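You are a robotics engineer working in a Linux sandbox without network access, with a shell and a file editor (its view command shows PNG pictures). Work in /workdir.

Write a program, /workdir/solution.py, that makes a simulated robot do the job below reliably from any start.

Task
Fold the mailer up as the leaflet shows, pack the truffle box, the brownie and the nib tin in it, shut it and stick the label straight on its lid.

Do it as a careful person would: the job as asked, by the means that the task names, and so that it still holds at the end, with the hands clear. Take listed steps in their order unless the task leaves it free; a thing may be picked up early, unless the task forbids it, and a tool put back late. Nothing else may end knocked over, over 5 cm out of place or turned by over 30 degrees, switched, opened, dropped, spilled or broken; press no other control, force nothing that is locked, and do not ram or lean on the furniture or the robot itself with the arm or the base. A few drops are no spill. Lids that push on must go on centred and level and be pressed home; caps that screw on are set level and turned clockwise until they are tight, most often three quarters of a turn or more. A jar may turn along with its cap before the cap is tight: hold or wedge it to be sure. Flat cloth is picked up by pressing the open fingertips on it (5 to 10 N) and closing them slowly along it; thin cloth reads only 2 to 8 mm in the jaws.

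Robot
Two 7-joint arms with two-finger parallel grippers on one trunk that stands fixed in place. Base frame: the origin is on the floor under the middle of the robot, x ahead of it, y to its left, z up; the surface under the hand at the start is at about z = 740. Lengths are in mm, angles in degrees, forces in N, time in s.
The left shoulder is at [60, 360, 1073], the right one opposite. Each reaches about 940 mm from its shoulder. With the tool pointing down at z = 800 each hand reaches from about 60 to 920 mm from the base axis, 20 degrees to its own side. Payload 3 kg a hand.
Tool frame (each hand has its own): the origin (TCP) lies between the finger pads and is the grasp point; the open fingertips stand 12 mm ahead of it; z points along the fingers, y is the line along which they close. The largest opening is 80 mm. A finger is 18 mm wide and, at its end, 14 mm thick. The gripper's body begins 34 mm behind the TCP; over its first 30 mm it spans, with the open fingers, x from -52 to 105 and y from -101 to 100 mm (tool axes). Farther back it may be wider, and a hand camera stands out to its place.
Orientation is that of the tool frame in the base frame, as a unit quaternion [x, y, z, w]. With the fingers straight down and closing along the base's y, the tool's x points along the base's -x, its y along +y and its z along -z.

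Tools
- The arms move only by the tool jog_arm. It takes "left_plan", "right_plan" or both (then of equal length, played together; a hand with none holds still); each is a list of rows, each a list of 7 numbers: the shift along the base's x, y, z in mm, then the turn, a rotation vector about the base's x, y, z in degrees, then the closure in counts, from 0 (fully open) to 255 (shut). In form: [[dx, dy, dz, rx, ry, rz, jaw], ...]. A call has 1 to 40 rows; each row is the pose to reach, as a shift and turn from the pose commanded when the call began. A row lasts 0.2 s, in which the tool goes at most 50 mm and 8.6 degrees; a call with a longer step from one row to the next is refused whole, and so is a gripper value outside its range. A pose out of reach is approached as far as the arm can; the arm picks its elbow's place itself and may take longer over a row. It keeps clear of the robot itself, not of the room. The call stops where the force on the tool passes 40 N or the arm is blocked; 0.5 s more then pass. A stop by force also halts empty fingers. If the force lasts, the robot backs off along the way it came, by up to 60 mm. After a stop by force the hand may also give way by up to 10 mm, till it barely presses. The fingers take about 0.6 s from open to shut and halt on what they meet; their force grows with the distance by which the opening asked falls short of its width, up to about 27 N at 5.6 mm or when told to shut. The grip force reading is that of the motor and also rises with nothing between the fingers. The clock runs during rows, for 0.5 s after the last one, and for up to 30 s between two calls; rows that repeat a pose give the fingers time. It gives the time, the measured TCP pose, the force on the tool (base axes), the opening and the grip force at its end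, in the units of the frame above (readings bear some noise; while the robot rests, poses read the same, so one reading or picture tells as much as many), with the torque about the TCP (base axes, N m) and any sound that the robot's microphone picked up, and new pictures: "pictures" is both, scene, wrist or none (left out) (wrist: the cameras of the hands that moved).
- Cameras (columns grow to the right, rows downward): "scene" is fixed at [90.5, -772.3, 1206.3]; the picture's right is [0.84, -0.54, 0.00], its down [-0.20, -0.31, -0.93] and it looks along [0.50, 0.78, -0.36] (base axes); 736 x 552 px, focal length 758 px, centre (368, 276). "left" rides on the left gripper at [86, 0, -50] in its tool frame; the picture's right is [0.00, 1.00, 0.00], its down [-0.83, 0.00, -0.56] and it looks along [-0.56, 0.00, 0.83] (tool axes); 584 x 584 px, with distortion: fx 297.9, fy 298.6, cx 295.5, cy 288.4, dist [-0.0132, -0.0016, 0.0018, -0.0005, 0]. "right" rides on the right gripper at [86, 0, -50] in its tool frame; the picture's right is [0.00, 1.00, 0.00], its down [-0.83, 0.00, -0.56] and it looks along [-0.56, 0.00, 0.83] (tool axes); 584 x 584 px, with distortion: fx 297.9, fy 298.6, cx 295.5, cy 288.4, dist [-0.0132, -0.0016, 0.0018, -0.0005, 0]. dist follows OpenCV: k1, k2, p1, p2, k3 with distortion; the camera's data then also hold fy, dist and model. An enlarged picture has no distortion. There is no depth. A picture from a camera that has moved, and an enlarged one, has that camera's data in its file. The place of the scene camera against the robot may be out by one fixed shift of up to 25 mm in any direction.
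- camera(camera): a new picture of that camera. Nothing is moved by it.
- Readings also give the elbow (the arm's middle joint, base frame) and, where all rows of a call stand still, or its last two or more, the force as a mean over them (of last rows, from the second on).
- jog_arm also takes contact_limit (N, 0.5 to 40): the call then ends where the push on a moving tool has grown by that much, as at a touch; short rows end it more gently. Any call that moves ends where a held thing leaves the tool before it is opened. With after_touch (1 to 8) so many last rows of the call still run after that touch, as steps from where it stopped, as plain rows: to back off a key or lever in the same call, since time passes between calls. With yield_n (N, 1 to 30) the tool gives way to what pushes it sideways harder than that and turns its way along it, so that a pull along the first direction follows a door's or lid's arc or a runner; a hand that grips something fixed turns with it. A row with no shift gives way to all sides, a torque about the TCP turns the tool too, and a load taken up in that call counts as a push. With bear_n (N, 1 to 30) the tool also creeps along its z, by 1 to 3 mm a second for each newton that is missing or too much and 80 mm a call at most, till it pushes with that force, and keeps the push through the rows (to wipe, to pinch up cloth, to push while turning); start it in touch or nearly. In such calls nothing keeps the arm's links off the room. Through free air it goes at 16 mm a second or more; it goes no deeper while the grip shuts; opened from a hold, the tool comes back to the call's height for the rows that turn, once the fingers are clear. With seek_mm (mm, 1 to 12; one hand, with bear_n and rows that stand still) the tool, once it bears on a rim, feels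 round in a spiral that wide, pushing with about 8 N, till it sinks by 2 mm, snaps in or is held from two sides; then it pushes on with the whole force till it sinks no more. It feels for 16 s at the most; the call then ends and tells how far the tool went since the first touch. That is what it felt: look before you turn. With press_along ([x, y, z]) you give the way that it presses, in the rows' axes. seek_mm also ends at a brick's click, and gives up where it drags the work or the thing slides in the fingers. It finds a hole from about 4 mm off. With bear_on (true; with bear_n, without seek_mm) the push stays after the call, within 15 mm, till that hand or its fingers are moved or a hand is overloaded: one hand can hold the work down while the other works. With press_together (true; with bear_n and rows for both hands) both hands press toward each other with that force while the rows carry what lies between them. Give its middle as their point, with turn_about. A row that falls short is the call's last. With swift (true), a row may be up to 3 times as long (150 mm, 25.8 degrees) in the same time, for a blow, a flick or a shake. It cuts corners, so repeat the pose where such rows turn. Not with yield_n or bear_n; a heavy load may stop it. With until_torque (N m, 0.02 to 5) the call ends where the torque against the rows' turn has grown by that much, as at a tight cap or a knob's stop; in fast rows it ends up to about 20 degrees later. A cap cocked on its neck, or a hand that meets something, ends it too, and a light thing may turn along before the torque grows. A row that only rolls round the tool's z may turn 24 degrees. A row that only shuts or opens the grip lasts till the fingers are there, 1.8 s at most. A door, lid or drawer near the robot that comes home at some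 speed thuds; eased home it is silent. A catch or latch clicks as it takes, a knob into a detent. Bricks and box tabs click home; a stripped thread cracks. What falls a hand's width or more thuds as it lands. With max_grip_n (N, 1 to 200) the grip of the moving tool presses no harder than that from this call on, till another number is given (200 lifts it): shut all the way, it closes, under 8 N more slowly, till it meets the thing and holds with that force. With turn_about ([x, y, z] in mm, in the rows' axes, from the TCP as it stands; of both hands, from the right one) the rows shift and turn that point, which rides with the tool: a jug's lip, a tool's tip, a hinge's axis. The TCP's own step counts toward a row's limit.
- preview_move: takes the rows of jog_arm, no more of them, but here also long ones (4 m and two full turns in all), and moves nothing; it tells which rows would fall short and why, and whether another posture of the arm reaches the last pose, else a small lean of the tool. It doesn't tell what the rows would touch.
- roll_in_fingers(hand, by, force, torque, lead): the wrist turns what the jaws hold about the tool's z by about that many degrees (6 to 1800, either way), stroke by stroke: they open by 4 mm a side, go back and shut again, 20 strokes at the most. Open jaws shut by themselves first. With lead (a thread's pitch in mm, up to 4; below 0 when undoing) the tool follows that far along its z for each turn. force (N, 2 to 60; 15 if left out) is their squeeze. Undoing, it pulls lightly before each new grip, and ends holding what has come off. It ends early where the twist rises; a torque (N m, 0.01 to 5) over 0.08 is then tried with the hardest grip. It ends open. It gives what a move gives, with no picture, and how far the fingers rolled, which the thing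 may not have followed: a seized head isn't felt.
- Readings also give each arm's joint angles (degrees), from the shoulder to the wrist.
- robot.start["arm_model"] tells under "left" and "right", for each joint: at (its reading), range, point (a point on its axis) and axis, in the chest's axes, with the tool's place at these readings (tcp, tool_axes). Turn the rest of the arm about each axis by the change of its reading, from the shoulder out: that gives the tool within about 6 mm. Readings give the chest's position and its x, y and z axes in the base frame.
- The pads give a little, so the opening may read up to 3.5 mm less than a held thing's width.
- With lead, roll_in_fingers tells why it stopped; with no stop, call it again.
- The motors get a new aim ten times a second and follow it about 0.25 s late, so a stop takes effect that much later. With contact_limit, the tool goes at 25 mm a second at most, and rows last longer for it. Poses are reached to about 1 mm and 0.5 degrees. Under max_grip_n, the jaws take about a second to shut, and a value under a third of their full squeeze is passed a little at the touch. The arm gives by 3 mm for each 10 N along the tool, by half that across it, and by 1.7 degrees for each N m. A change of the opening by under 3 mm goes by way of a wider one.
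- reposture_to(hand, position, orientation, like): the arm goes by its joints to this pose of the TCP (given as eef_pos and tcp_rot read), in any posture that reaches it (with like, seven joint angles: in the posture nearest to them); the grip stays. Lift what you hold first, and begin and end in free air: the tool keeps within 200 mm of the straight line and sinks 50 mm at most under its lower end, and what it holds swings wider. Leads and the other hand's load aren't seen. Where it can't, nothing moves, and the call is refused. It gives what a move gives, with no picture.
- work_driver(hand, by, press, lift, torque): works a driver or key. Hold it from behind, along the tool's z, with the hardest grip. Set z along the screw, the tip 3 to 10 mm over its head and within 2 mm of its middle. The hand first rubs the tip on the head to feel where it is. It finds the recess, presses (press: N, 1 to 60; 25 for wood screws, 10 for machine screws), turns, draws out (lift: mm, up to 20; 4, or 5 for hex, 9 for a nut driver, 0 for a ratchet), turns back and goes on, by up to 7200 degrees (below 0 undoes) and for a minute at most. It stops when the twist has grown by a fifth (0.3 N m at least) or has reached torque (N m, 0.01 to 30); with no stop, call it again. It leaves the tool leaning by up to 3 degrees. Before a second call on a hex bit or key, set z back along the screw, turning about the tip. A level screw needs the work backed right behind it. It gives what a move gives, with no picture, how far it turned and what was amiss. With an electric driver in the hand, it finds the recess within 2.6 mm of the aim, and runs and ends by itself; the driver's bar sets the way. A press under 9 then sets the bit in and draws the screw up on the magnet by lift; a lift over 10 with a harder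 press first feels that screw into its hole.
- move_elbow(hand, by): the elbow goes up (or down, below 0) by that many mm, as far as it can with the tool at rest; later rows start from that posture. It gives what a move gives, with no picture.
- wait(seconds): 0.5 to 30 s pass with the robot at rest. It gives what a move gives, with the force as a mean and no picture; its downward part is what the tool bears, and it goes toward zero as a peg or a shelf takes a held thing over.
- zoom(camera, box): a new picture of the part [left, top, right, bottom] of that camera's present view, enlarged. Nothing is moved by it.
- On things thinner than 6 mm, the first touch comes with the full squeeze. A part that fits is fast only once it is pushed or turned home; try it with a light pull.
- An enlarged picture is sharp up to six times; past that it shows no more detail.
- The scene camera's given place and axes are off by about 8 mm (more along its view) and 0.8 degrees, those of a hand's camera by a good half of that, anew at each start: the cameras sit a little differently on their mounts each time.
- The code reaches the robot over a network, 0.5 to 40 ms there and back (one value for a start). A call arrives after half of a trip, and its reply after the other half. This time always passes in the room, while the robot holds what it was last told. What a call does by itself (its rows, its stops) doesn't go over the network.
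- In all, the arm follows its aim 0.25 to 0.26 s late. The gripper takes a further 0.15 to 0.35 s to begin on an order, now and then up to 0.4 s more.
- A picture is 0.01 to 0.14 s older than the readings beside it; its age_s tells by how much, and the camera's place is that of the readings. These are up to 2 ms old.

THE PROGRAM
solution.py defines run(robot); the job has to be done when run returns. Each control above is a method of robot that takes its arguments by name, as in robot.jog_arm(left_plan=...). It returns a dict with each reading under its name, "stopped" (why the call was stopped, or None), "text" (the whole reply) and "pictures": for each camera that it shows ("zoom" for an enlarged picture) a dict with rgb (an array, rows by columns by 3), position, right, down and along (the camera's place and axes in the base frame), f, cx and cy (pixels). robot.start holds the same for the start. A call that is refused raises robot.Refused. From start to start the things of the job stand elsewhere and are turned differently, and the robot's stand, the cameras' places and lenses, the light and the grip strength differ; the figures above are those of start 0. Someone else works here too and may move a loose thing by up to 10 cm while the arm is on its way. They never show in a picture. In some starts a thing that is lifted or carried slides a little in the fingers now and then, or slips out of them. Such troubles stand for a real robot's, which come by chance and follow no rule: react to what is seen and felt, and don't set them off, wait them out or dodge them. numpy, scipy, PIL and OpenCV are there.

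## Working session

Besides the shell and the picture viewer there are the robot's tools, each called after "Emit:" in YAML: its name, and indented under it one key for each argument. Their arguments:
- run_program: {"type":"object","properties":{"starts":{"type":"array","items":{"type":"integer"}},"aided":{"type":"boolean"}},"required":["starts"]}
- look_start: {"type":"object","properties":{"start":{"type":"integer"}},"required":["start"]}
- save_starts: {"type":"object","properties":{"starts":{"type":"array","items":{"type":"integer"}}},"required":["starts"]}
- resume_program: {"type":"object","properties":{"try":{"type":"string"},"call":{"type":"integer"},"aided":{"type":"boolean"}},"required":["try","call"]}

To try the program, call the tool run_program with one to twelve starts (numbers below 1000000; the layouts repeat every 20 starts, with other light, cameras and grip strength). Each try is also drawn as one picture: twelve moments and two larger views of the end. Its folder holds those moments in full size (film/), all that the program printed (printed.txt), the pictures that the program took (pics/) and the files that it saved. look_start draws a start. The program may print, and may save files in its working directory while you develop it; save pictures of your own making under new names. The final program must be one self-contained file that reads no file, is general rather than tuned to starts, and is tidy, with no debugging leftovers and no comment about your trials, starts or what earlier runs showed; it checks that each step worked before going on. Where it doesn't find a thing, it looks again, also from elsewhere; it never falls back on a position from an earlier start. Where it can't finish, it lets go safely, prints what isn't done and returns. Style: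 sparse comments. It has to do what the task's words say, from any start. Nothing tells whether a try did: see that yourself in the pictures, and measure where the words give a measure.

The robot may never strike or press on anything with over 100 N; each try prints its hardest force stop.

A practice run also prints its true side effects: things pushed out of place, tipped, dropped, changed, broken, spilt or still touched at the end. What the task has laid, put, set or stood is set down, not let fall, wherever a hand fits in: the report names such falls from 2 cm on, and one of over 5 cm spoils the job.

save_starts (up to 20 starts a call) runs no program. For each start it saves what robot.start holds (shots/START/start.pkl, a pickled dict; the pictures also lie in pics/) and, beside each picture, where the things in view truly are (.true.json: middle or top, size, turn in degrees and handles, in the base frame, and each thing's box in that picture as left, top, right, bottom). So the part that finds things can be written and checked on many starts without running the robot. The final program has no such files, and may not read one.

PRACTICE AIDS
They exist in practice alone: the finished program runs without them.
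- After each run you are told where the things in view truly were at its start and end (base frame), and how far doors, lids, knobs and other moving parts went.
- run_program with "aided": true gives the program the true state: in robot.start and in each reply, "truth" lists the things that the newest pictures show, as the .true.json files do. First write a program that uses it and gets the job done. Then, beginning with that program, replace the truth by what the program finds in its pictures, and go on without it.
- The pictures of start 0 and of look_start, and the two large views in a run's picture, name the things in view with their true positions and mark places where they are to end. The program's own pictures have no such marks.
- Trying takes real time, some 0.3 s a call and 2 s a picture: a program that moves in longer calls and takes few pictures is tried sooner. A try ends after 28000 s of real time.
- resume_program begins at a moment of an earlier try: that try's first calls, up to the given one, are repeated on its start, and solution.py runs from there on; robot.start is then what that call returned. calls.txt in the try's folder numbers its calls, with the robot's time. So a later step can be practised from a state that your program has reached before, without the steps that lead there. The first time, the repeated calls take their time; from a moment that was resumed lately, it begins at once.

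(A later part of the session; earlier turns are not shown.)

```bash
cd /workdir; cat dev/steps.py; cat dev/e6.py
```

```text
def lift_front(b, h, M, push=7):
    U, W, Z = M.R.T; w = 39; half = w / 2 + 14; j = jaw_of(w)
    def pose(o, ua, za, ub, zb, lean=0):
        R = M.R @ rz(-np.degrees((ua - ub) / 2 / half)) @ rx(np.degrees((za - zb) / 2 / half)) @ ry(-lean) @ DOWN
        return o + U * (ua + ub) / 2 + Z * (za + zb) / 2 - R @ V(-8.8, 0, TIP), R, j
    start = (0, 0, -3.5, 0)
    q, R, _ = pose(M(-121.5, 0, .4), *start)
    b.go(h, (q + 30 * ZZ, R, j), (q + 2.5 * ZZ, None, None, 15)); place(b, h, q, R)
    r = bear(b, h, 4, U, 6)
    if r['stopped'] or (b.pose(h)[0] - q) @ U > 13 or bear(b, h, push, U, 2)['stopped']: return False
    both = lambda a, lean: (60 * (1 - np.cos(np.radians(a))) + 7 * np.sin(np.radians(lean)), 60 * np.sin(np.radians(a)) - 7) * 2 + (lean,)
    last = start; out = []
    for rows in ([(0, 3.5, -3, 0), (.4, 7, -3, 0), (.4, 7, .4, 0), (-3, 7, .4, 0)], [(-1.5, 7, 1.6, 7), both(20, 6)], [both(26, 13), both(32, 20)], [both(40, 24), both(48, 28)], [both(56, 28), both(64, 28)]):
        o = b.cmd[h][0] - pose(0, *last)[0]; last = rows[-1]
        r = b.play({h: [pose(o, *k) for k in rows + rows[-1:]]}, bear_n=push if last[1] < 42 else 6, press_along=list(U))
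        out.append(list(np.round(M.R.T @ b.force(h), 1)[[0, 2]].tolist()) + [b.truth.get('mailer front wall', {}).get('now')])
        ok = not r['stopped'] and -b.force(h) @ U > 1.5
        if not ok: break
    print('lift', ok, out); b.angles()
    return ok
def P(h, lean, out=False):
    """closing along the box's depth, leaning to the hand's own side, camera inward or outward"""
    s = SIDE[h]; return rx(-lean * s) @ rz((-90 if out else 90) * s) @ DOWN
def tip_at(p, R): return p - TIP * R[:, 2]
def drag(b, M, T):
    turn = (T.yaw - M.yaw + 180) % 360 - 180; n = int(np.ceil(abs(turn) / 68 + 1e-6))
    pairs = [((87, 122), (87, -122)), ((-85, 30), (170, -30)), ((-85, -30), (170, 30)), ((-85, 105), (140, -60)), ((-85, -105), (140, 60)), ((0, 110), (170, -100)), ((0, -110), (170, 100))]
    C = lambda F: F(50, 0, 0)
    def at(t):
        yaw = M.yaw + turn * t; return Frame(C(M) * (1 - t) + C(T) * t - rz(yaw) @ V(50, 0, 0), yaw)
    for i in range(n):
        F = at((i + .5) / n); across = lambda p: (F(*p[0], 0) - F(*p[1], 0))[1] / np.hypot(*np.subtract(*p))
        pair = max(pairs, key=lambda p: abs(across(p)) + .12 * (p is pairs[0]))
        spot = dict(zip(SIDE, pair if across(pair) > 0 else pair[::-1]))
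        R = {h: ry(12) @ rx(-14 * s) @ DOWN for h, s in SIDE.items()}
        K = lambda h, t, z: (on_table(at(t)(*spot[h], 0) - TIP * R[h][:, 2], R[h], 0, z), R[h], 255)
        b.go2({h: [K(h, i / n, 90), (*K(h, i / n, 6), 25)] for h in SIDE})
        b.go2({h: [(None,)] for h in SIDE}, hold=4, bear_n=7, press_along=[0, 0, -1]); b.show('drag')
        d = {h: V(0, 0, b.cmd[h][0][2] - K(h, 0, 0)[0][2]) for h in SIDE}
        m = int(max(np.linalg.norm(K(h, i / n, 0)[0] - K(h, (i + 1) / n, 0)[0]) for h in SIDE) / 12) + 2
        b.play({h: [(K(h, (i + min(k / m, 1)) / n, 0)[0] + d[h], R[h], 255) for k in range(1, m + 2)] for h in SIDE}); b.show('dragged')
        b.go2({h: [K(h, (i + 1) / n, 90)] for h in SIDE}, step=30)
def front_wall(b):
    M = locate(b); h, o = 'right', 'left'
    RH = M.R @ ry(48) @ DOWN
    b.go2({o: [(M(60, 150, 130), M.R @ ry(30) @ DOWN, 0)], h: [(M(-120, -130, 130), M.R @ DOWN, 130)]})
    b.go2({o: [(M(33, 0, 110), RH, 0)], h: [(M(-145, 0, 90), M.R @ DOWN, 130)]})
    M = locate(b, o, h, tag='flat')
    for _ in range(6):
        if not holding(b, o): hold(b, o, M(33, 0, 0), RH, f=24)
        M = locate(b, h, tag='edge')
        if lift_front(b, h, M, 9): break
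        b.go(h, (M(-140, 0, 70), M.R @ DOWN))
    else: raise Fail('front')
    M = locate(b, o, tag='lifted'); U, W, Z = M.R.T
    R = M.R @ ry(-28) @ DOWN; F = Hinge(M(-56.5, 0, 1.5), -U, Z)
    arc(b, h, F, 70, 106, lambda a: np.interp(a, [70, 94], [55, 48]), R, 39); b.show('106', [h])
    arc(b, h, F, 92, 50, 48, R, 39, da=14)
    b.go(h, (M(-135, 0, 38),), (M(-150, 0, 70),), (M(-110, -140, 150), M.R @ DOWN)); b.angles()
def park(b, *hands):
    b.go2({h: [(V(430, 260 * SIDE[h], 980), DOWN, 0)] for h in hands}, hold=1)
def pinch(b, h, M, v=0, lean=0):
    s = SIDE[h]
    b.go(h, (M(-60, (v + lean) * s, 130), M.R @ P(h, lean, True), jaw_of(44))); M = locate(b, h, tag='pinch')
    b.go(h, (M(-60, (v + lean / 2) * s, 90), M.R @ P(h, lean, True)), (M(-59, v * s, 47),), (M(-56.5, v * s, 47), None, 255), hold=3); b.show('pinched', [h])
    if b.width(h) < 1: raise Fail('no wall')
    return M
def tilted(h, M, v, lean, tilt, up):
    Q = M.R @ ry(-tilt)
    return M(-56.5, 0, up) + Q @ V(0, v * SIDE[h], 47), Q @ P(h, lean, True)
def carry(b, h, M, T, v=0, lean=0):
    b.go(h, tilted(h, M, v, lean, 0, 3), tilted(h, T, v, lean, 0, 3), tilted(h, T, v, lean, 0, 0), step=15, turn=4, hold=1); b.angles()
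def need(b, name, a):
    if b.robot.start.get('mock'): return
    if b.truth.get('mailer ' + name, {}).get('now', 999) < a: raise Fail(name)
def where(b, name): return b.truth['mailer ' + name]['centre']
def back_wall(b):
    M = locate(b); U, W, Z = M.R.T; h, o = 'right', 'left'
    RL = M.R @ ry(-12) @ DOWN; RW = M.R @ rz(-24) @ P(h, 22)
    let_go(b, o, 60)
    b.go2({h: [(M(-40, -240, 200),), (M(150, -200, 170), RW, 255)], o: [(M(-12, 35, 120), RL)]})
    M = locate(b, o, h, tag='lid'); U, W, Z = M.R.T
    for _ in range(5):
        if not holding(b, o): hold(b, o, M(-12, 35, 0), RL)
        M = locate(b); B = Hinge(M(56.5, -103, 1.5), U, Z)
        ok = lift(b, h, B, 158, RW, 0, [(4, 8), (9, 8), (15, 7), (22, 6), (29, 5), (35, 5)])
        b.go(h, (b.cmd[h][0] + 15 * ZZ * (not ok),), (M(245, -112, 70),), step=15); b.angles()
        if ok and lift(b, h, B, 158, RW, 0, [(12, 5), (22, 5), (34, 4), (46, 4), (58, 4)], a0=6, z=2, gap=7): break
    else: raise Fail('lid')
    Rf = lambda a: M.R @ rz(np.interp(a, [58, 85], [-24, 0])) @ P(h, np.interp(a, [58, 85], [22, 28]))
    rr = lambda a: np.interp(a, [58, 90], [147, 138])
    M = locate(b); B = Hinge(M(56.5, -110, 1.5), U, Z)
    arc(b, h, B, 64, 116, rr, Rf, da=6, hold=1); b.show('116', [h]); need(b, 'back wall', 90)
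    R = Rf(90); arc(b, h, B, 108, 52, 138, R); b.angles()
    b.go(o, (M(-12, 35, 110),), (M(-20, 200, 120), M.R @ P(o, 0, True), jaw_of(76)), step=25)
    M = locate(b, o, tag='lidup'); U, W, Z = M.R.T; B = Hinge(M(56.5, -110, 1.5), U, Z)
    hold(b, o, M(0, 200, 0), M.R @ P(o, 0, True), 76, 24)
    arc(b, h, B, 58, 130, 138, R); b.show('130', [h])
    arc(b, h, B, 138, 162, 138, R); b.show('162', [h])
    arc(b, h, B, 166, 176, 138, R, da=4, hold=2); b.show('176', [h])
    arc(b, h, B, 166, 76, 138, R, da=10); b.angles()
    b.go(h, (B.push(76, 138, R) - 60 * W,), (M(30, -230, 200),)); b.angles()
    R = M.R @ ry(-12) @ DOWN; v = 5
    b.go(h, (M(-120, -150, 150), M.R @ DOWN, jaw_of(39)), (M(-140, v + 20, 80), R))
    M = locate(b, h, tag='front2'); U, W, Z = M.R.T; F = Hinge(M(-56.5, v + 20, 1.5), -U, Z)
    if not holding(b, o): hold(b, o, M(0, 200, 0), M.R @ P(o, 0, True), 76, 24)
    q = on_table(M(-130, v + 20, 0), R, 39, 2)
    b.go(h, (q + 20 * ZZ,), (q, None, None, 12)); bear(b, h, 2.5, U, 10); b.show(f'touch {M.inv(b.pose(h)[0])}', [h])
    a0 = 22
    for a in (36, 52, 70):
        d = F.at(a, 60) - F.at(a0, 60); p = b.cmd[h][0]
        b.play({h: [(p + d * k, R, jaw_of(39)) for k in (.5, 1, 1)]}, bear_n=2.5, press_along=list(U)); a0 = a; b.show(f'{a} {M.inv(b.pose(h)[0])}', [h])
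    r0 = float(np.linalg.norm((b.pose(h)[0] + R @ V(-8.8, 0, TIP) - F.H)[[0, 2]])); print('r', r0); r0 = np.clip(r0, 36, 48)
    Rf = lambda a: R
    arc(b, h, F, 86, 160, lambda a: np.interp(a, [86, 130], [r0, max(r0, 42)]), Rf, 39, hold=1); b.show('160', [h])
    arc(b, h, F, 150, 66, 44, Rf(160), 39, da=20)
    b.go(h, (M(-120, 0, 70),), (M(-130, -60, 130), M.R @ DOWN)); let_go(b, o, 110); b.angles()
def press(b, h, f=13): bear(b, h, 5, -ZZ, 3); bear(b, h, f, -ZZ, 4, bear_on=True); b.show('press', [h])
def squeeze(b, h, T, R, lead, keep=False):
    """T(d, r): fingertip d ahead of the wall and r out along the flap"""
    def K(d, r, w=36): return tip_at(T(d - w / 2 - 7, r), R), R, jaw_of(w)
    b.go(h, *lead, K(-22, 90), K(-22, 33))
    b.go(h, K(0, 33), K(14, 27), K(24, 13), K(26, 0), K(25, -19), step=8, hold=1); b.show('in', [h])
    b.go(h, (*K(11, -19, 5)[:2], 255, 3), hold=2); b.show('flat', [h])
    def out():
        b.go(h, (*K(25, -19), 4), hold=1)
        b.go(h, K(25, 55), K(10, 90), step=15); b.angles()
    if keep: return out
    out()
def ear(b, h, M, end):
    s = SIDE[h]; R = M.R @ P(h, 65); u = 56.5 + 5 * (end > 0)
    lead = [(tip_at(M(end * 100, 190 * s, 90), R), R, jaw_of(36))] * int(b.cmd[h][0][2] > 810)
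    squeeze(b, h, lambda d, r: M(end * (u - d), (94.7 + r) * s, 30), R, lead)
def flap_up(b, h, M):
    s = SIDE[h]; o = OTHER[h]; R = M.R @ P(h, 45)
    T = lambda v, z: (tip_at(M(-20, v * s, z), R), R, 255)
    b.go(h, T(200, 70), T(245, 70)); locate(b, h, o, tag='ears'); b.go(h, T(245, 20))
    b.go(o, tilted(o, M, 66, 18, 10, 70), step=15, hold=1); b.angles(); print('flap', M.inv(V(*where(b, h + ' inner wall'))))
    b.go(h, T(213, 20), step=15)
    b.play({o: b.line(o, [tilted(o, M, 66, 18, 0, 4)], 10), h: b.line(h, [T(205, 20)], 2)}); b.angles()
    press(b, o); M = locate(b)
    at = lambda a: T(98 + 108 * np.cos(np.radians(a)) + 6 * np.sin(np.radians(a)), 108 * np.sin(np.radians(a)))
    b.go(h, *[at(a) for a in range(22, 83, 10)]); b.show('up', [h]); need(b, h + ' outer wall', 60)
    b.go(h, at(65), at(48), T(215, 75), T(225, 130)); b.angles()
def side_wall(b, h, M):
    s = SIDE[h]; U, W, Z = M.R.T; R = M.R @ DOWN; w = 48; u = -6
    T = lambda v, z, j=jaw_of(w): (M(u, (v + 38) * s, z + TIP), R, j)
    b.go(h, T(220, 130)); locate(b, h, tag='flap'); b.go(h, T(212, 62))
    b.go(h, T(195, 64), T(165, 86), T(135, 98), T(100, 102), step=12); b.angles('vertical')
    roll = lambda g: (98.5 - 48 * np.sin(np.radians(g)), 66 + 40 * np.cos(np.radians(g)))
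    b.go(h, *[T(*roll(g)) for g in range(15, 91, 15)], step=12); b.show('over', [h])
    b.go(h, T(43, 50), T(43, 23), step=8); b.show('down', [h]); need(b, h + ' inner wall', 20)
    seat(b, h, M)
def seat(b, h, M):
    s = SIDE[h]; R = M.R @ DOWN; u = -6; n = b.clicks
    K = lambda o, z=23: (M(u, min(max(99.7, 97 + o / 4), 104) * s - s * max(o, 10) / 2, z + TIP), R, jaw_of(o))
    done = lambda: b.clicks >= n + 2
    for o in (34, 22, 17, 14, 11, 8):
        b.go(h, K(o), hold=3); b.show(f'o{o}', [h])
        if done(): break
    for k in range(3):
        if done(): break
        b.go(h, K(8, 27), hold=1); b.go(h, K(15, 27), hold=3); b.show('eased', [h])
        b.go(h, K(15, 21)); bear(b, h, 7, -ZZ, 4); b.show(f'top {M.inv(b.pose(h)[0])}', [h])
        for o in (12, 9, 6):
            if done(): break
            b.go(h, (None, None, jaw_of(o)), hold=3); b.show(f'p{o}', [h])
    b.go(h, K(16), hold=2); bear(b, h, 8, -ZZ, 4); b.show(f'top {M.inv(b.pose(h)[0])}', [h]); bear(b, h, 18, -ZZ, 4); b.show(f'top {M.inv(b.pose(h)[0])}', [h])
    b.go(h, K(16, 40), K(16, 120), (M(-20, 200 * s, 150),), step=25); b.angles(); locate(b, h, tag='rolled')
    if not done() and not b.robot.start.get('mock'): raise Fail('tabs')
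def side(b, h, T):
    o = OTHER[h]; M = locate(b)
    b.go(h, (M(-30, 250 * SIDE[h], 150),))
    M = pinch(b, o, M, 66, 18); carry(b, o, M, T, 66, 18); press(b, o)
    ear(b, h, locate(b, o, tag='held'), -1); ear(b, h, locate(b), 1)
    flap_up(b, h, locate(b)); side_wall(b, h, locate(b))
    b.go(o, (b.pose(o)[0], None, jaw_of(30)), hold=2); b.go(o, (b.cmd[o][0] + 80 * ZZ,)); b.angles()
def pack(b, name, width, v, grip):
    h = 'left'; t = b.truth[name]; c = V(*t['centre'][:2], 752 + grip + TIP); R = rz((t['yaw']) % 180 - 90) @ DOWN
    b.go(h, (V(*b.cmd[h][0][:2], 900),), (V(*c[:2], 880), R, jaw_of(width + 24))); snap(b, h, 'goods'); b.go(h, (c + 25 * ZZ,), (c, None, None, 12))
    b.go(h, (None, None, 255), hold=4, max_grip_n=14); b.go(h, (V(*c[:2], 880),)); b.call('wait', seconds=1); print(name, b.r['left_mean force'], b.r['left_grip_width'])
    M = locate(b); z = max(22, grip + 4) + TIP
    b.go(h, (M(-20, 200, 140),), (M(-10, v, 125), M.R @ DOWN), (M(0, v, 100),), (M(0, v, z + 10), None, None, 20), (M(0, v, z), None, None, 5), hold=1); b.show('set', [h])
    b.go(h, (None, None, jaw_of(width + 7)), hold=3, max_grip_n=200); b.go(h, (M(0, v, 100),), (M(-15, v, 140),), step=25); print(name, M.inv(V(*b.truth[name]['centre']))); b.angles()
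def rim_hold(b, h, M):
    s = SIDE[h]; R = M.R @ P(h, 78); low = lambda v, z: M(0, v * s, z) - R @ V(-8.8, 0, TIP)
    b.go(h, (low(175, 110), R, jaw_of(60)), (low(110, 78),), (low(95.5, 70), None, None, 10))
    bear(b, h, 5, -ZZ, 4); bear(b, h, 14, -ZZ, 4, bear_on=True); b.show('rim', [h])
def rim_leave(b, h, M):
    p = b.pose(h)[0]; b.go(h, (p + M.R @ V(0, 10 * SIDE[h], 12),), (p + M.R @ V(0, 80 * SIDE[h], 40),), step=20)
def wing(b, h, M, keep=False):
    return squeeze(b, h, lambda d, r: M(56.5 - d, (87 + r) * SIDE[h], 110), M.R @ P(h, 78), [], keep)
def shut(b):
    M = locate(b)
    b.go2({h: [(M(-20, 230 * SIDE[h], 150), M.R @ P(h, 30)), (M(0, 200 * SIDE[h], 130), M.R @ P(h, 78))] for h in SIDE})
    rim_hold(b, 'left', M); wing(b, 'right', locate(b))
    rim_hold(b, 'right', locate(b)); rim_leave(b, 'left', M); out = wing(b, 'left', locate(b), True)
    press(b, 'left', 10); rim_leave(b, 'right', M); M = locate(b); R = M.R @ P('right', 0, True)
    squeeze(b, 'right', lambda d, r: M(56.5 - d, -15, 172 + r), R, [(M(30, -220, 220), M.R @ P('right', 20)), (M(90, -180, 270), R)])
    out(); print('=== flaps done', b.n)
    rim_hold(b, 'left', locate(b)); M = locate(b); h = 'right'
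    e = lambda a: V(-np.sin(np.radians(a)), 0, np.cos(np.radians(a)))
    def vee(lam, t, lean, r1=36, r2=None, w=None):
        H = V(56.5, -15, 62.5); C = H + 109.5 * e(lam); y = e(90 + lean); n2 = e(lam - 90)
        if r2 is None:
            p1 = C + r1 * e(lam + t) + 1.5 * e(lam + t - 90); w = ((p1 - C) @ n2 - 1.5) / (y @ n2)
        else: p1 = H + r2 * e(lam) + 1.5 * n2 + w * y
        Q = ry(-lean) @ P(h, 0, True); p = p1 - w / 2 * y - TIP * Q[:, 2]
        return M(*p), M.R @ Q, jaw_of(w)
    p = vee(0, 113, 0)[0]
    b.go(h, (p + 50 * ZZ, None, jaw_of(52)), (p + 15 * ZZ,), (p, None, None, 5), vee(0, 113, 0)); b.show('vee', [h]); b.angles()
    path = lambda l: vee(l, 113, np.interp(l, [20, 66], [0, 18]), np.interp(l, [30, 70], [36, 30]))
    for L in ((5, 10, 15, 20, 25, 30), (35, 40, 45, 50, 55, 58), (61, 64, 67, 70, 73)):
        b.go(h, *[path(l) for l in L], hold=1, pictures='scene'); b.show(f'lid {L[-1]}', [h]); b.angles()
    b.go(h, *[vee(l, 0, 18, r2=62, w=74) for l in (73, 73, 73, 77, 81, 85, 88, 90)], hold=1); b.show('down', [h]); b.angles()
    b.go(h, (b.cmd[h][0] + 50 * ZZ,), step=8, pictures='scene'); b.angles()
    b.go(h, (M(-40, -15, 125), R, 255), (M(-40, -15, 82), None, None, 10))
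    for f in (5, 12): bear(b, h, f, -ZZ, 4); print('lid', f, M.inv(b.pose(h)[0])); b.angles()
    b.go(h, (M(-40, -15, 150),), step=10); rim_leave(b, 'left', M); b.angles(); b.call('wait', seconds=5); snap(b); b.angles()
def label(b):
    h = 'right'; t = b.truth['label']; L = Frame(t['centre'], t['yaw'] + 90)
    b.go(h, (V(*b.cmd[h][0][:2], 930),), (L(0, 0, 190), L.R @ DOWN)); snap(b, h, 'feeder')
    R = L.R @ rx(60) @ DOWN; grip = V(-32, -21, 76)
    b.go(h, (L(-60, -120, 150), L.R @ rx(30) @ DOWN), (L(-32, -70, 92), R, jaw_of(24)), (L(-32, -45, 80),))
    b.go(h, (L(*grip),), step=5); b.go(h, (None, None, 255), hold=4); b.show('shut', [h])
    b.go(h, (L(-110, -21, 85),), step=6); b.go(h, (L(-130, -20, 150),)); snap(b, h, 'label'); print(b.truth['label'])
    M = locate(b); R = M.R @ rx(60) @ DOWN; T = lambda z, dv=0: (M(-32, -20 - 28 + 7 + dv, 64 + z), R)
    b.go(h, T(70), T(32)); snap(b, h, 'label'); snap(b, 'left', 'label'); print('label', M.inv(V(*b.truth['label']['centre'])), b.truth['label'])
    for z in (25, 22, 19.5):
        b.go(h, T(z), step=2, hold=2); b.show(f'z{z}', [h]); print(M.inv(V(*b.truth['label']['centre'])), b.truth['label']['tilt'])
    snap(b, h, 'label'); print('=== label down', b.n)
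    b.go(h, (b.cmd[h][0] + R @ V(0, 0, 0) + V(0, 0, 3), None, jaw_of(7)), hold=3); snap(b, h, 'label')
    b.go(h, (b.cmd[h][0] + M.R @ V(0, -40, 4),), step=3); b.show('out', [h]); snap(b, h, 'label'); print(M.inv(V(*b.truth['label']['centre'])), b.truth['label'])
    b.go(h, (b.cmd[h][0] + 60 * ZZ,)); snap(b, h, 'label'); print(M.inv(V(*b.truth['label']['centre'])), b.truth['label'])
def survey(b):
    R = ry(34) @ DOWN
    b.go2({'left': [(V(520, 330, 1060), R, 0)], 'right': [(V(440, -90, 1080), R, 0)]}); locate(b, 'left', 'right', tag='survey')
    b.go2({'right': [(V(520, -330, 1060), R, 0)], 'left': [(V(440, 90, 1080), R, 0)]}); locate(b, 'left', 'right', tag='survey')
    b.go2({h: [(V(480, 200 * s, 950), rz(-70 * s) @ ry(10) @ DOWN, 0)] for h, s in SIDE.items()}); locate(b, 'left', 'right', tag='survey')
def run(robot):
    b = Bot(robot)
    try:
        survey(b); drag(b, locate(b), Frame((490, -20), 0)); front_wall(b)
        print('=== front done', b.n)
        back_wall(b)
        print('=== walls done', b.n); need(b, 'back wall', 70); need(b, 'front wall', 60)
        side(b, 'left', Frame((480, -40), 0)); print('=== left done', b.n)
        side(b, 'right', Frame((480, 20), 0)); print('=== right done', b.n)
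        park(b, 'right'); locate(b, 'left', 'right', tag='box')
        pack(b, 'brownie', 34, 3, 7); pack(b, 'truffle box', 40, 49, 19); pack(b, 'nib tin', 45, -45, 10); print('=== packed', b.n)
        shut(b); print('=== shut', b.n); need(b, 'lid', 80); label(b)
    except Fail as e: print('FAIL', e)
```

```bash
cd /workdir; cat runs/036_start19/log.txt | cut -c1-260; ls runs/036_start19 runs/036_start19/film
```

```text
     [11] drag t=12.8 l e=[0.  0.  2.6] F=[-3.   0.7  6.1] w=0.1 el=294 r e=[0.  0.  2.9] F=[-2.5 -0.5  6.9] w=0.0 el=-267 [503  12 742  -6   0]
     [12] dragged t=14.4 l e=[3.2 1.3 2.2] F=[2.1 2.2 7. ] w=0.1 el=283 r e=[-0.6  0.8  2.9] F=[-0.2  2.   5.8] w=0.0 el=-277 [494 -15 742  -2   0]
     [21] hold t=24.1 l e=[ 0.   0.  10.3] F=[-6.6  4.4 24.5] w=79.9 el=214
lift True [[-8.6, -0.4, 4.7], [-7.1, -2.7, 15.7], [-6.4, -1.7, 27.9], [-3.0, -1.1, 42.5], [-2.7, -3.5, 54.4]]
      fWal=54.4 [499 -17 742  -2   0]
     [34] 106 t=37.7 r e=[-1.8  0.7  1.2] F=[-3.8 -0.3 -0.6] w=39.3 el=-130 fWal=104
  !![36] stopped in row 4 (left hand): the force on the tool passed its limit at 40 N (the readings are 
      fWal=50.5
=== front done 36
  elbow right [260.1, -541.4, 1256.1] [259.2, -527.7, 1270.8] [-0.1  1.2  0.6]
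     [46] hold t=59.2 l e=[0.  0.  8.4] F=[-3.6  4.6 20. ] w=80.0 el=192
  elbow right [366.4, -471.2, 1100.0] [370.7, -422.1, 1159.4] [-0.9  1.5 -0.1]
lift True [(4, 6.2, 1.0), (9, 5.4, 1.2), (15, 6.2, 0.1), (22, 6.3, 0.8), (29, 4.9, -0.1), (35, 4.1, 0.4)]
      bWal=26 Lid=13.7 rLidWin=9.5 [498 -19 741  -3   0]
  elbow right [359.1, -457.8, 1153.5] [358.3, -438.0, 1178.6] [-0.2  0.4  0.2]
      bWal=5 Lid=-2 rLidWin=0.5
  elbow right [367.0, -451.0, 1130.1] [370.3, -428.4, 1155.6] [-0.8  0.8 -0.7]
lift True [(12, 3.3, 0.7), (22, 5.3, -0.2), (34, 4.7, -0.5), (46, 3.7, -1.0), (58, 3.7, -0.6)]
      bWal=47.6 Lid=13.4 rLidWin=8.4
     [72] 116 t=102.7 r e=[ 0.9 -1.3 -0.8] F=[ 1.2 -2.2 -0.4] w=0.0 el=-410 bWal=102.7 Lid=6.6 rLidWin=52.3
      bWal=52.3 Lid=3.3 rLidWin=35.8
     [79] hold t=114.7 l e=[ 0.  0. 11.] F=[-8.4  4.4 26.2] w=76.0 el=313 bWal=45 Lid=0.9 rLidWin=26.9 [487  -6 742  -4   0]
     [80] 130 t=117.2 r e=[ 0.4 -0.1 -0.1] F=[ 1.6 -0.8  0.4] w=0.0 el=-412 rLidWin=41.4 [486  -6 747  -5   3]
     [81] 162 t=118.5 r e=[ 0.4 -1.1  1.1] F=[ 1.7 -1.1  1.2] w=0.0 el=-420 lbEar=-2.8 rbEar=-2.1 rLidWin=59.7 [485  -6 742  -5   0]
     [82] 176 t=120.3 r e=[-0.6 -1.2  0.3] F=[-0.4 -0.9  4. ] w=0.0 el=-419 rLidWin=57.8
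      bWal=56.3 lbEar=-0.8 rLidWin=27.7 [491  -6 742  -4   0]
      lLidWin=7.5 rLidWin=23.2
     [88] touch [-122.3   23.6   14.5] t=133.2 r e=[0. 0. 0.] F=[-0.1 -0.1  0.2] w=38.8 el=-83 fWal=38.2
     [89] 36 [-112.9   24.4   27.4] t=134.3 r e=[0. 0. 0.] F=[-0.3  1.  -0.5] w=38.8 el=-88
     [90] 52 [-102.8   24.    38.8] t=135.4 r e=[0. 0. 0.] F=[0.1 0.1 0.6] w=38.8 el=-92 fWal=51.7
     [91] 70 [-91.1  24.   48.4] t=136.5 r e=[0. 0. 0.] F=[-1.1  0.9 -0.3] w=38.7 el=-95 fWal=65.1
r 43.55
  !![92] short right [473.7  20.3 771. ] [-3.2  1.  10.2] [ 0.3 -0.5  0.7] [-14.3  -4.7  25.5] [91.0, 42.6, -40.7, 125.3, 49.4, 20.3, 16.7]
     [92] 160 t=139.9 r e=[-3.2  1.  10.2] F=[-14.3  -4.7  25.5] w=38.4 el=-100 fWal=144.1 lfEar=-11.4 rfEar=-11.6 [498  -6 741  -2   0]
      fWal=73.7 lfEar=-1.3 rfEar=-1.4 [496  -6 742  -2   0]
=== walls done 95
FAIL back wall
runs/036_start19:
calls.txt
film
film.png
log.txt
pics
printed.txt
solution.py
v002_left_survey.pkl
v003_right_survey.pkl
v005_left_survey.pkl
v006_right_survey.pkl
v008_left_survey.pkl
v009_right_survey.pkl
v016_left_flat.pkl
v017_right_flat.pkl
v022_right_edge.pkl
v033_left_lifted.pkl
v041_left_lid.pkl
v042_right_lid.pkl
v075_left_lidup.pkl
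v086_right_front2.pkl

runs/036_start19/film:
00_0s.png
01_13s.png
02_24s.png
03_36s.png
04_51s.png
05_62s.png
06_75s.png
07_86s.png
08_103s.png
09_117s.png
10_133s.png
11_146s.png
```

View /workdir/start0/pics/000_scene.png

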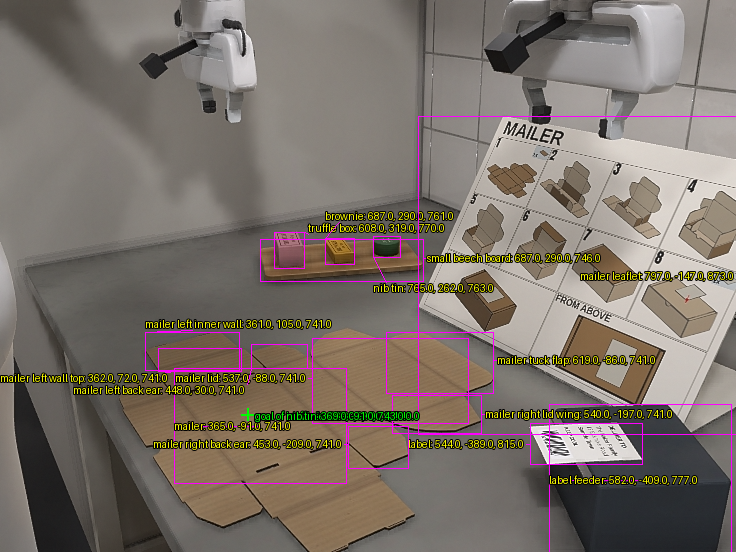

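View /tmp/leaf.png

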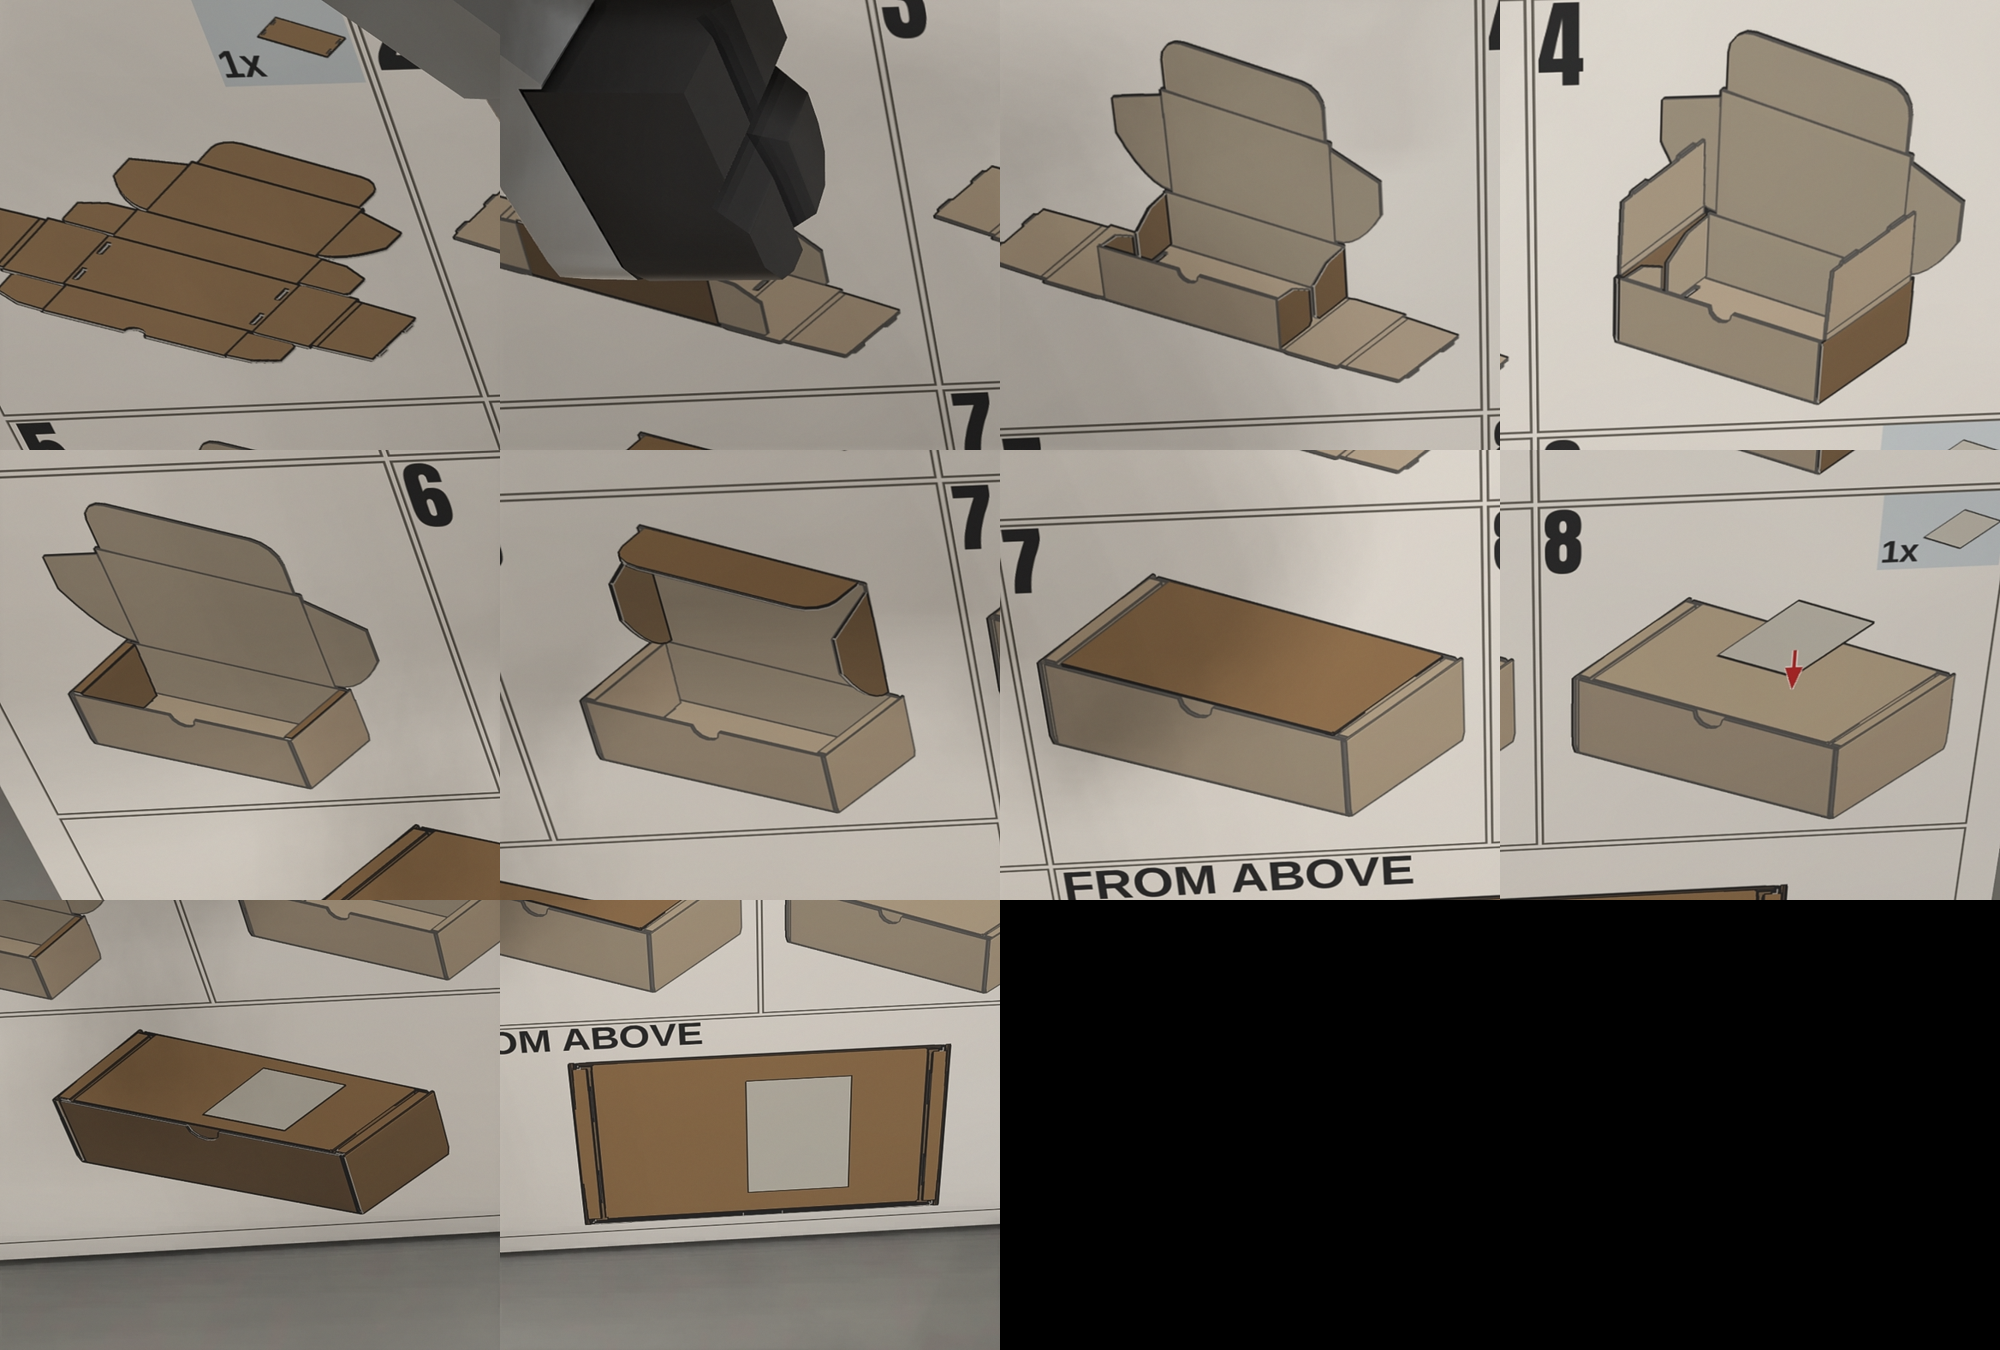

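```bash
cd /workdir; cat runs/036_start13/log.txt | cut -c1-260; cat dev/mock.py dev/kin.py; cat runs/036_start19/printed.txt | head -30 | cut -c1-300; python3 -c "import mujoco" 
```

```text
     [11] drag t=12.9 l e=[0.  0.  3.2] F=[-2.7  1.8  7.6] w=0.2 el=282 r e=[0.  0.  2.6] F=[-1.8 -0.5  6.2] w=0.0 el=-284 [512   5 741 233   0]
     [12] dragged t=16.7 l e=[0.3 1.3 2.9] F=[2.4 3.  7.3] w=0.2 el=279 r e=[ 1.3 -0.8  2.2] F=[ 0.1 -3.2  6.7] w=0.0 el=-270 [508  15 742 -85   0]
     [15] drag t=21.9 l e=[0. 0. 3.] F=[-2.5  0.2  7.1] w=0.2 el=278 r e=[0.  0.  2.6] F=[-0.9 -0.2  6.3] w=0.0 el=-292
     [16] dragged t=26.3 l e=[1.4 1.6 3.1] F=[3.5 1.3 5.8] w=0.2 el=291 r e=[ 0.7 -1.   2.3] F=[-0.8 -4.7  6.4] w=0.0 el=-266 [508   7 742 -43   0]
  !![18] stopped in row 5 (left hand): the force on the tool passed its limit at 40 N (the readings are 
  !![19] stopped in row 2 (left hand): the force on the tool passed its limit at 40 N (the readings are 
  !![22] short left [532.1 -15.5 761.8] [ 7.9 78.2 78.4] [-17.5 -22.1  20.8] [-5.5  9.4  5.1] [-31.4, 83.1, 82.8, 101.9, -68.1, 93.5, 46.0]
FAIL short
"""dry run: python3 mock.py [start]; checks step limits, reach, hand/hand and hand/table gaps"""
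import sys, json, glob, pickle, os, numpy as np
from scipy.spatial.transform import Rotation as Rot
from scipy.spatial import cKDTree
import kin
def boxpts(x, y, z, d=9):
    g = [np.linspace(a, b, max(2, int(abs(b - a) / d) + 1)) for a, b in (x, y, z)]
    P = np.stack(np.meshgrid(*g, indexing='ij'), -1); m = np.ones(P.shape[:3], bool); m[1:-1, 1:-1, 1:-1] = False
    return P[m]
BODY = np.vstack([boxpts((-20, 20), (-85, 85), (-60, -34)), boxpts((-20, 20), (-100, 100), (-60, -41)), boxpts((-31, 31), (-100, 100), (-100, -64)), boxpts((-52, -29), (-20, 20), (-110, -43)), boxpts((73, 110), (-15, 15), (-82, -44)), boxpts((-42, 42), (-42, 42), (-260, -100), 14)])
class Robot:
    class Refused(Exception): pass
    def __init__(s, k):
        s.start = pickle.load(open(f'/workdir/shots/{k}/start.pkl', 'rb')); T = {}
        for f in glob.glob(f'/workdir/shots/{k}/pics/*.true.json'):
            for t in json.load(open(f))['things']: T[t['name']] = t
        for n in ('left lid wing', 'right lid wing', 'left inner wall', 'right inner wall'): T.setdefault('mailer ' + n, dict(name='mailer ' + n, centre=[0, 0, 0]))
        s.T = T; s.start['mock'] = 1; s.start['truth'] = list(T.values()); s.r = dict(s.start); s.r['left_mean force'] = s.r['right_mean force'] = [0, 0, 0]; s.n = 0
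        s.q = {h: s.r[h + '_joint angles'] for h in ('left', 'right')}; s.on = {}
    def pose(s, h): return np.array(s.r[h + '_eef_pos']), Rot.from_quat(s.r[h + '_tcp_rot'])
    def out(s, t=0.): s.n += 1; s.r = dict(s.r, stopped=None, text='', clock=s.r['clock'] + t); return s.r
    def jog_arm(s, **k):
        s.r = dict(s.r); p0 = {h: s.pose(h) for h in s.q}; notes = {}
        plans = {h: k[h + '_plan'] for h in s.q if h + '_plan' in k}; n = len(next(iter(plans.values()))); assert 1 <= n <= 40
        for i in range(n):
            for h, rows in plans.items():
                a = np.array(rows[i]); p, R = p0[h][0] + a[:3], Rot.from_rotvec(np.radians(a[3:6])) * p0[h][1]; q, Q = s.pose(h)
                d = np.degrees((R * Q.inv()).as_rotvec()); lim = 24 if np.linalg.norm(np.cross(d, R.as_matrix()[:, 2])) < .05 else 8.6
                f = 3 if k.get('swift') else 1
                assert np.linalg.norm(p - q) <= 50 * f and np.linalg.norm(d) <= lim * f and 0 <= a[6] <= 255, (s.n + 1, i, p - q, d)
                s.r[h + '_eef_pos'] = list(p); s.r[h + '_tcp_rot'] = list(R.as_quat()); s.r[h + '_grip_width'] = max(2.7, 80 * (1 - a[6] / 255))
                s.r[h + '_contact_force'] = list(-k['bear_n'] * np.array(k.get('press_along', R.as_matrix()[:, 2]))) if 'bear_n' in k else [0, 0, 0]
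                if i % 3 == 2 or i == n - 1:
                    s.q[h], e, m, _ = kin.ik(h, p, R.as_matrix(), s.q[h], 25)
                    if e > 2: s.q[h], e, m, _ = kin.ik(h, p, R.as_matrix(), [*kin.AM[h]['at'][:6], s.q[h][6]], 80)
                    if e > 2: notes[h[0] + ' reach'] = f'{e:.0f} {p.round()} {s.q[h].round()}'
            W = [s.pose(h)[1].apply(BODY) + s.pose(h)[0] for h in s.q]
            g = cKDTree(W[0]).query(W[1], distance_upper_bound=30)[0].min()
            if g < 12: notes['hands'] = min(int(g), notes.get('hands', 99))
            z = min(w[:, 2].min() for w in W) - 740
            if z < 6: notes['table'] = min(int(z), notes.get('table', 99))
        if notes: print(s.n + 1, notes)
        return s.out(.2 * n + .5)
    def camera(s, **k): return s.out()
    def zoom(s, **k): return s.out()
    def wait(s, seconds): return s.out(seconds)
if __name__ == '__main__':
    for k in sys.argv[1:] or ['19']:
        src = open('/workdir/solution.py').read(); os.makedirs('/tmp/mock', exist_ok=True); os.chdir('/tmp/mock')
        G = {}; exec(compile(src, 'solution.py', 'exec'), G); r = Robot(int(k))
        if 'carry' in G:
            c0 = G['carry']
            def carry(b, h, M, T, *a, **kw):
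                c0(b, h, M, T, *a, **kw); r.T['mailer'].update(centre=list(T.c), yaw=T.yaw - 90)
            G['carry'] = carry
        if 'drag' in G:
            d0 = G['drag']
            def drag(b, M, T):
                d0(b, M, T); r.T['mailer'].update(centre=list(T.c), yaw=T.yaw - 90)
            G['drag'] = drag
        print('--- start', k); G['run'](r); print(r.n, 'calls', round(r.r['clock']), 's', [l.strip() for l in open('log.txt') if '===' in l or 'FAIL' in l])
import numpy as np, pickle
from scipy.spatial.transform import Rotation as Rot
from scipy.optimize import least_squares
np.set_printoptions(precision=0, suppress=True, linewidth=200)
DOWN = np.diag([-1., 1., -1.])
def rx(a): return Rot.from_euler('x', a, degrees=True).as_matrix()
def ry(a): return Rot.from_euler('y', a, degrees=True).as_matrix()
def rz(a): return Rot.from_euler('z', a, degrees=True).as_matrix()
def V(*a): return np.array(a, float)
AM = pickle.load(open('/workdir/shots/0/start.pkl', 'rb'))['arm_model']
def rod(a, t):
    K = np.array([[0, -a[2], a[1]], [a[2], 0, -a[0]], [-a[1], a[0], 0]])
    return np.eye(3) + np.sin(t) * K + (1 - np.cos(t)) * K @ K
def fk(h, q):
    m = AM[h]; R = np.eye(3); t = V(0, 0, 1073); P = []; A = []
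    for k in range(7):
        a = V(*m['axis'][k]); a /= np.linalg.norm(a); p = V(*m['point'][k])
        P.append(R @ p + t); A.append(R @ a)
        Q = rod(a, np.radians(q[k] - m['at'][k])); t = t + R @ (p - Q @ p); R = R @ Q
    return R @ V(*m['tcp']) + t, R @ np.array(m['tool_axes']).T, np.array(P), np.array(A)
def ik(h, p, R, q0, it=150):
    lo, hi = np.array(AM[h]['range']).T; q = np.array(q0, float)
    for i in range(it):
        t, Q, P, A = fk(h, q)
        e = np.r_[(p - t) / 300, Rot.from_matrix(R @ Q.T).as_rotvec()]
        J = np.vstack([np.cross(A, t - P).T / 300, A.T])
        Ji = J.T @ np.linalg.inv(J @ J.T + 1e-4 * np.eye(6))
        g = 1 / np.maximum(q - lo, 1) ** 2 - 1 / np.maximum(hi - q, 1) ** 2
        g = 20 * g - 0.0015 * V(0, 0, q[2], 0, 0, 0, 0)
        d = Ji @ e + (np.eye(7) - Ji @ J) @ np.clip(g, -.1, .1)
        d *= min(1, .2 / np.abs(d).max())
        q = np.clip(q + np.degrees(d), lo + 1, hi - 1)
    return q, np.linalg.norm(e[:3]) * 300 + np.degrees(np.linalg.norm(e[3:])), min((q - lo).min(), (hi - q).min()), P
def best(h, p, R):
    out = []
    for q7 in (-150, -45, 60):
        q0 = list(AM[h]['at']); q0[6] = q7
        out.append(ik(h, p, R, q0))
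    return min(out, key=lambda o: (o[1] > 2, -o[2]))
if __name__ == '__main__':
    T = [('H2', 'left', (-20, 0, 15), DOWN), ('H2r', 'right', (-20, 0, 15), DOWN),
         ('wing under', 'right', (228, -100, 15), rx(25) @ rz(90) @ DOWN), ('wing top', 'right', (228, -100, 15), rx(42) @ rz(-90) @ DOWN),
         ('tuck', 'right', (290, 0, 12), DOWN),
         ('H3 top', 'left', (0, 160, 18), rx(-45) @ rz(90) @ DOWN), ('H3 under', 'left', (0, 160, 18), rx(-25) @ rz(-90) @ DOWN),
         ('front', 'right', (-126, 50, 12), DOWN), ('lid end', 'right', (-100, -100, 60), rx(25) @ rz(90) @ DOWN),
         ('ear', 'left', (60, 135, 30), rx(-60) @ rz(90) @ DOWN), ('ear', 'left', (-60, 135, 30), rx(-60) @ rz(90) @ DOWN), ('ear in', 'left', (0, 70, 30), rx(-60) @ rz(90) @ DOWN),
         ('side', 'left', (0, 270, 12), DOWN), ('side r', 'right', (0, -270, 12), DOWN), ('pinchf', 'right', (-56, -70, 50), rx(20) @ rz(90) @ DOWN),
         ('wingside', 'left', (40, 90, 125), rx(-80) @ rz(90) @ DOWN)]
    for n, h, p, R in T:
        for x in (390, 530):
            q, e, m, P = best(h, V(x, -30, 740) + p, R)
            print(f'{n:11s}{h:6s}{x} q={q} err={e:.0f} margin={m:.0f} elbow={P[3]} wrist={P[5]}')
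```

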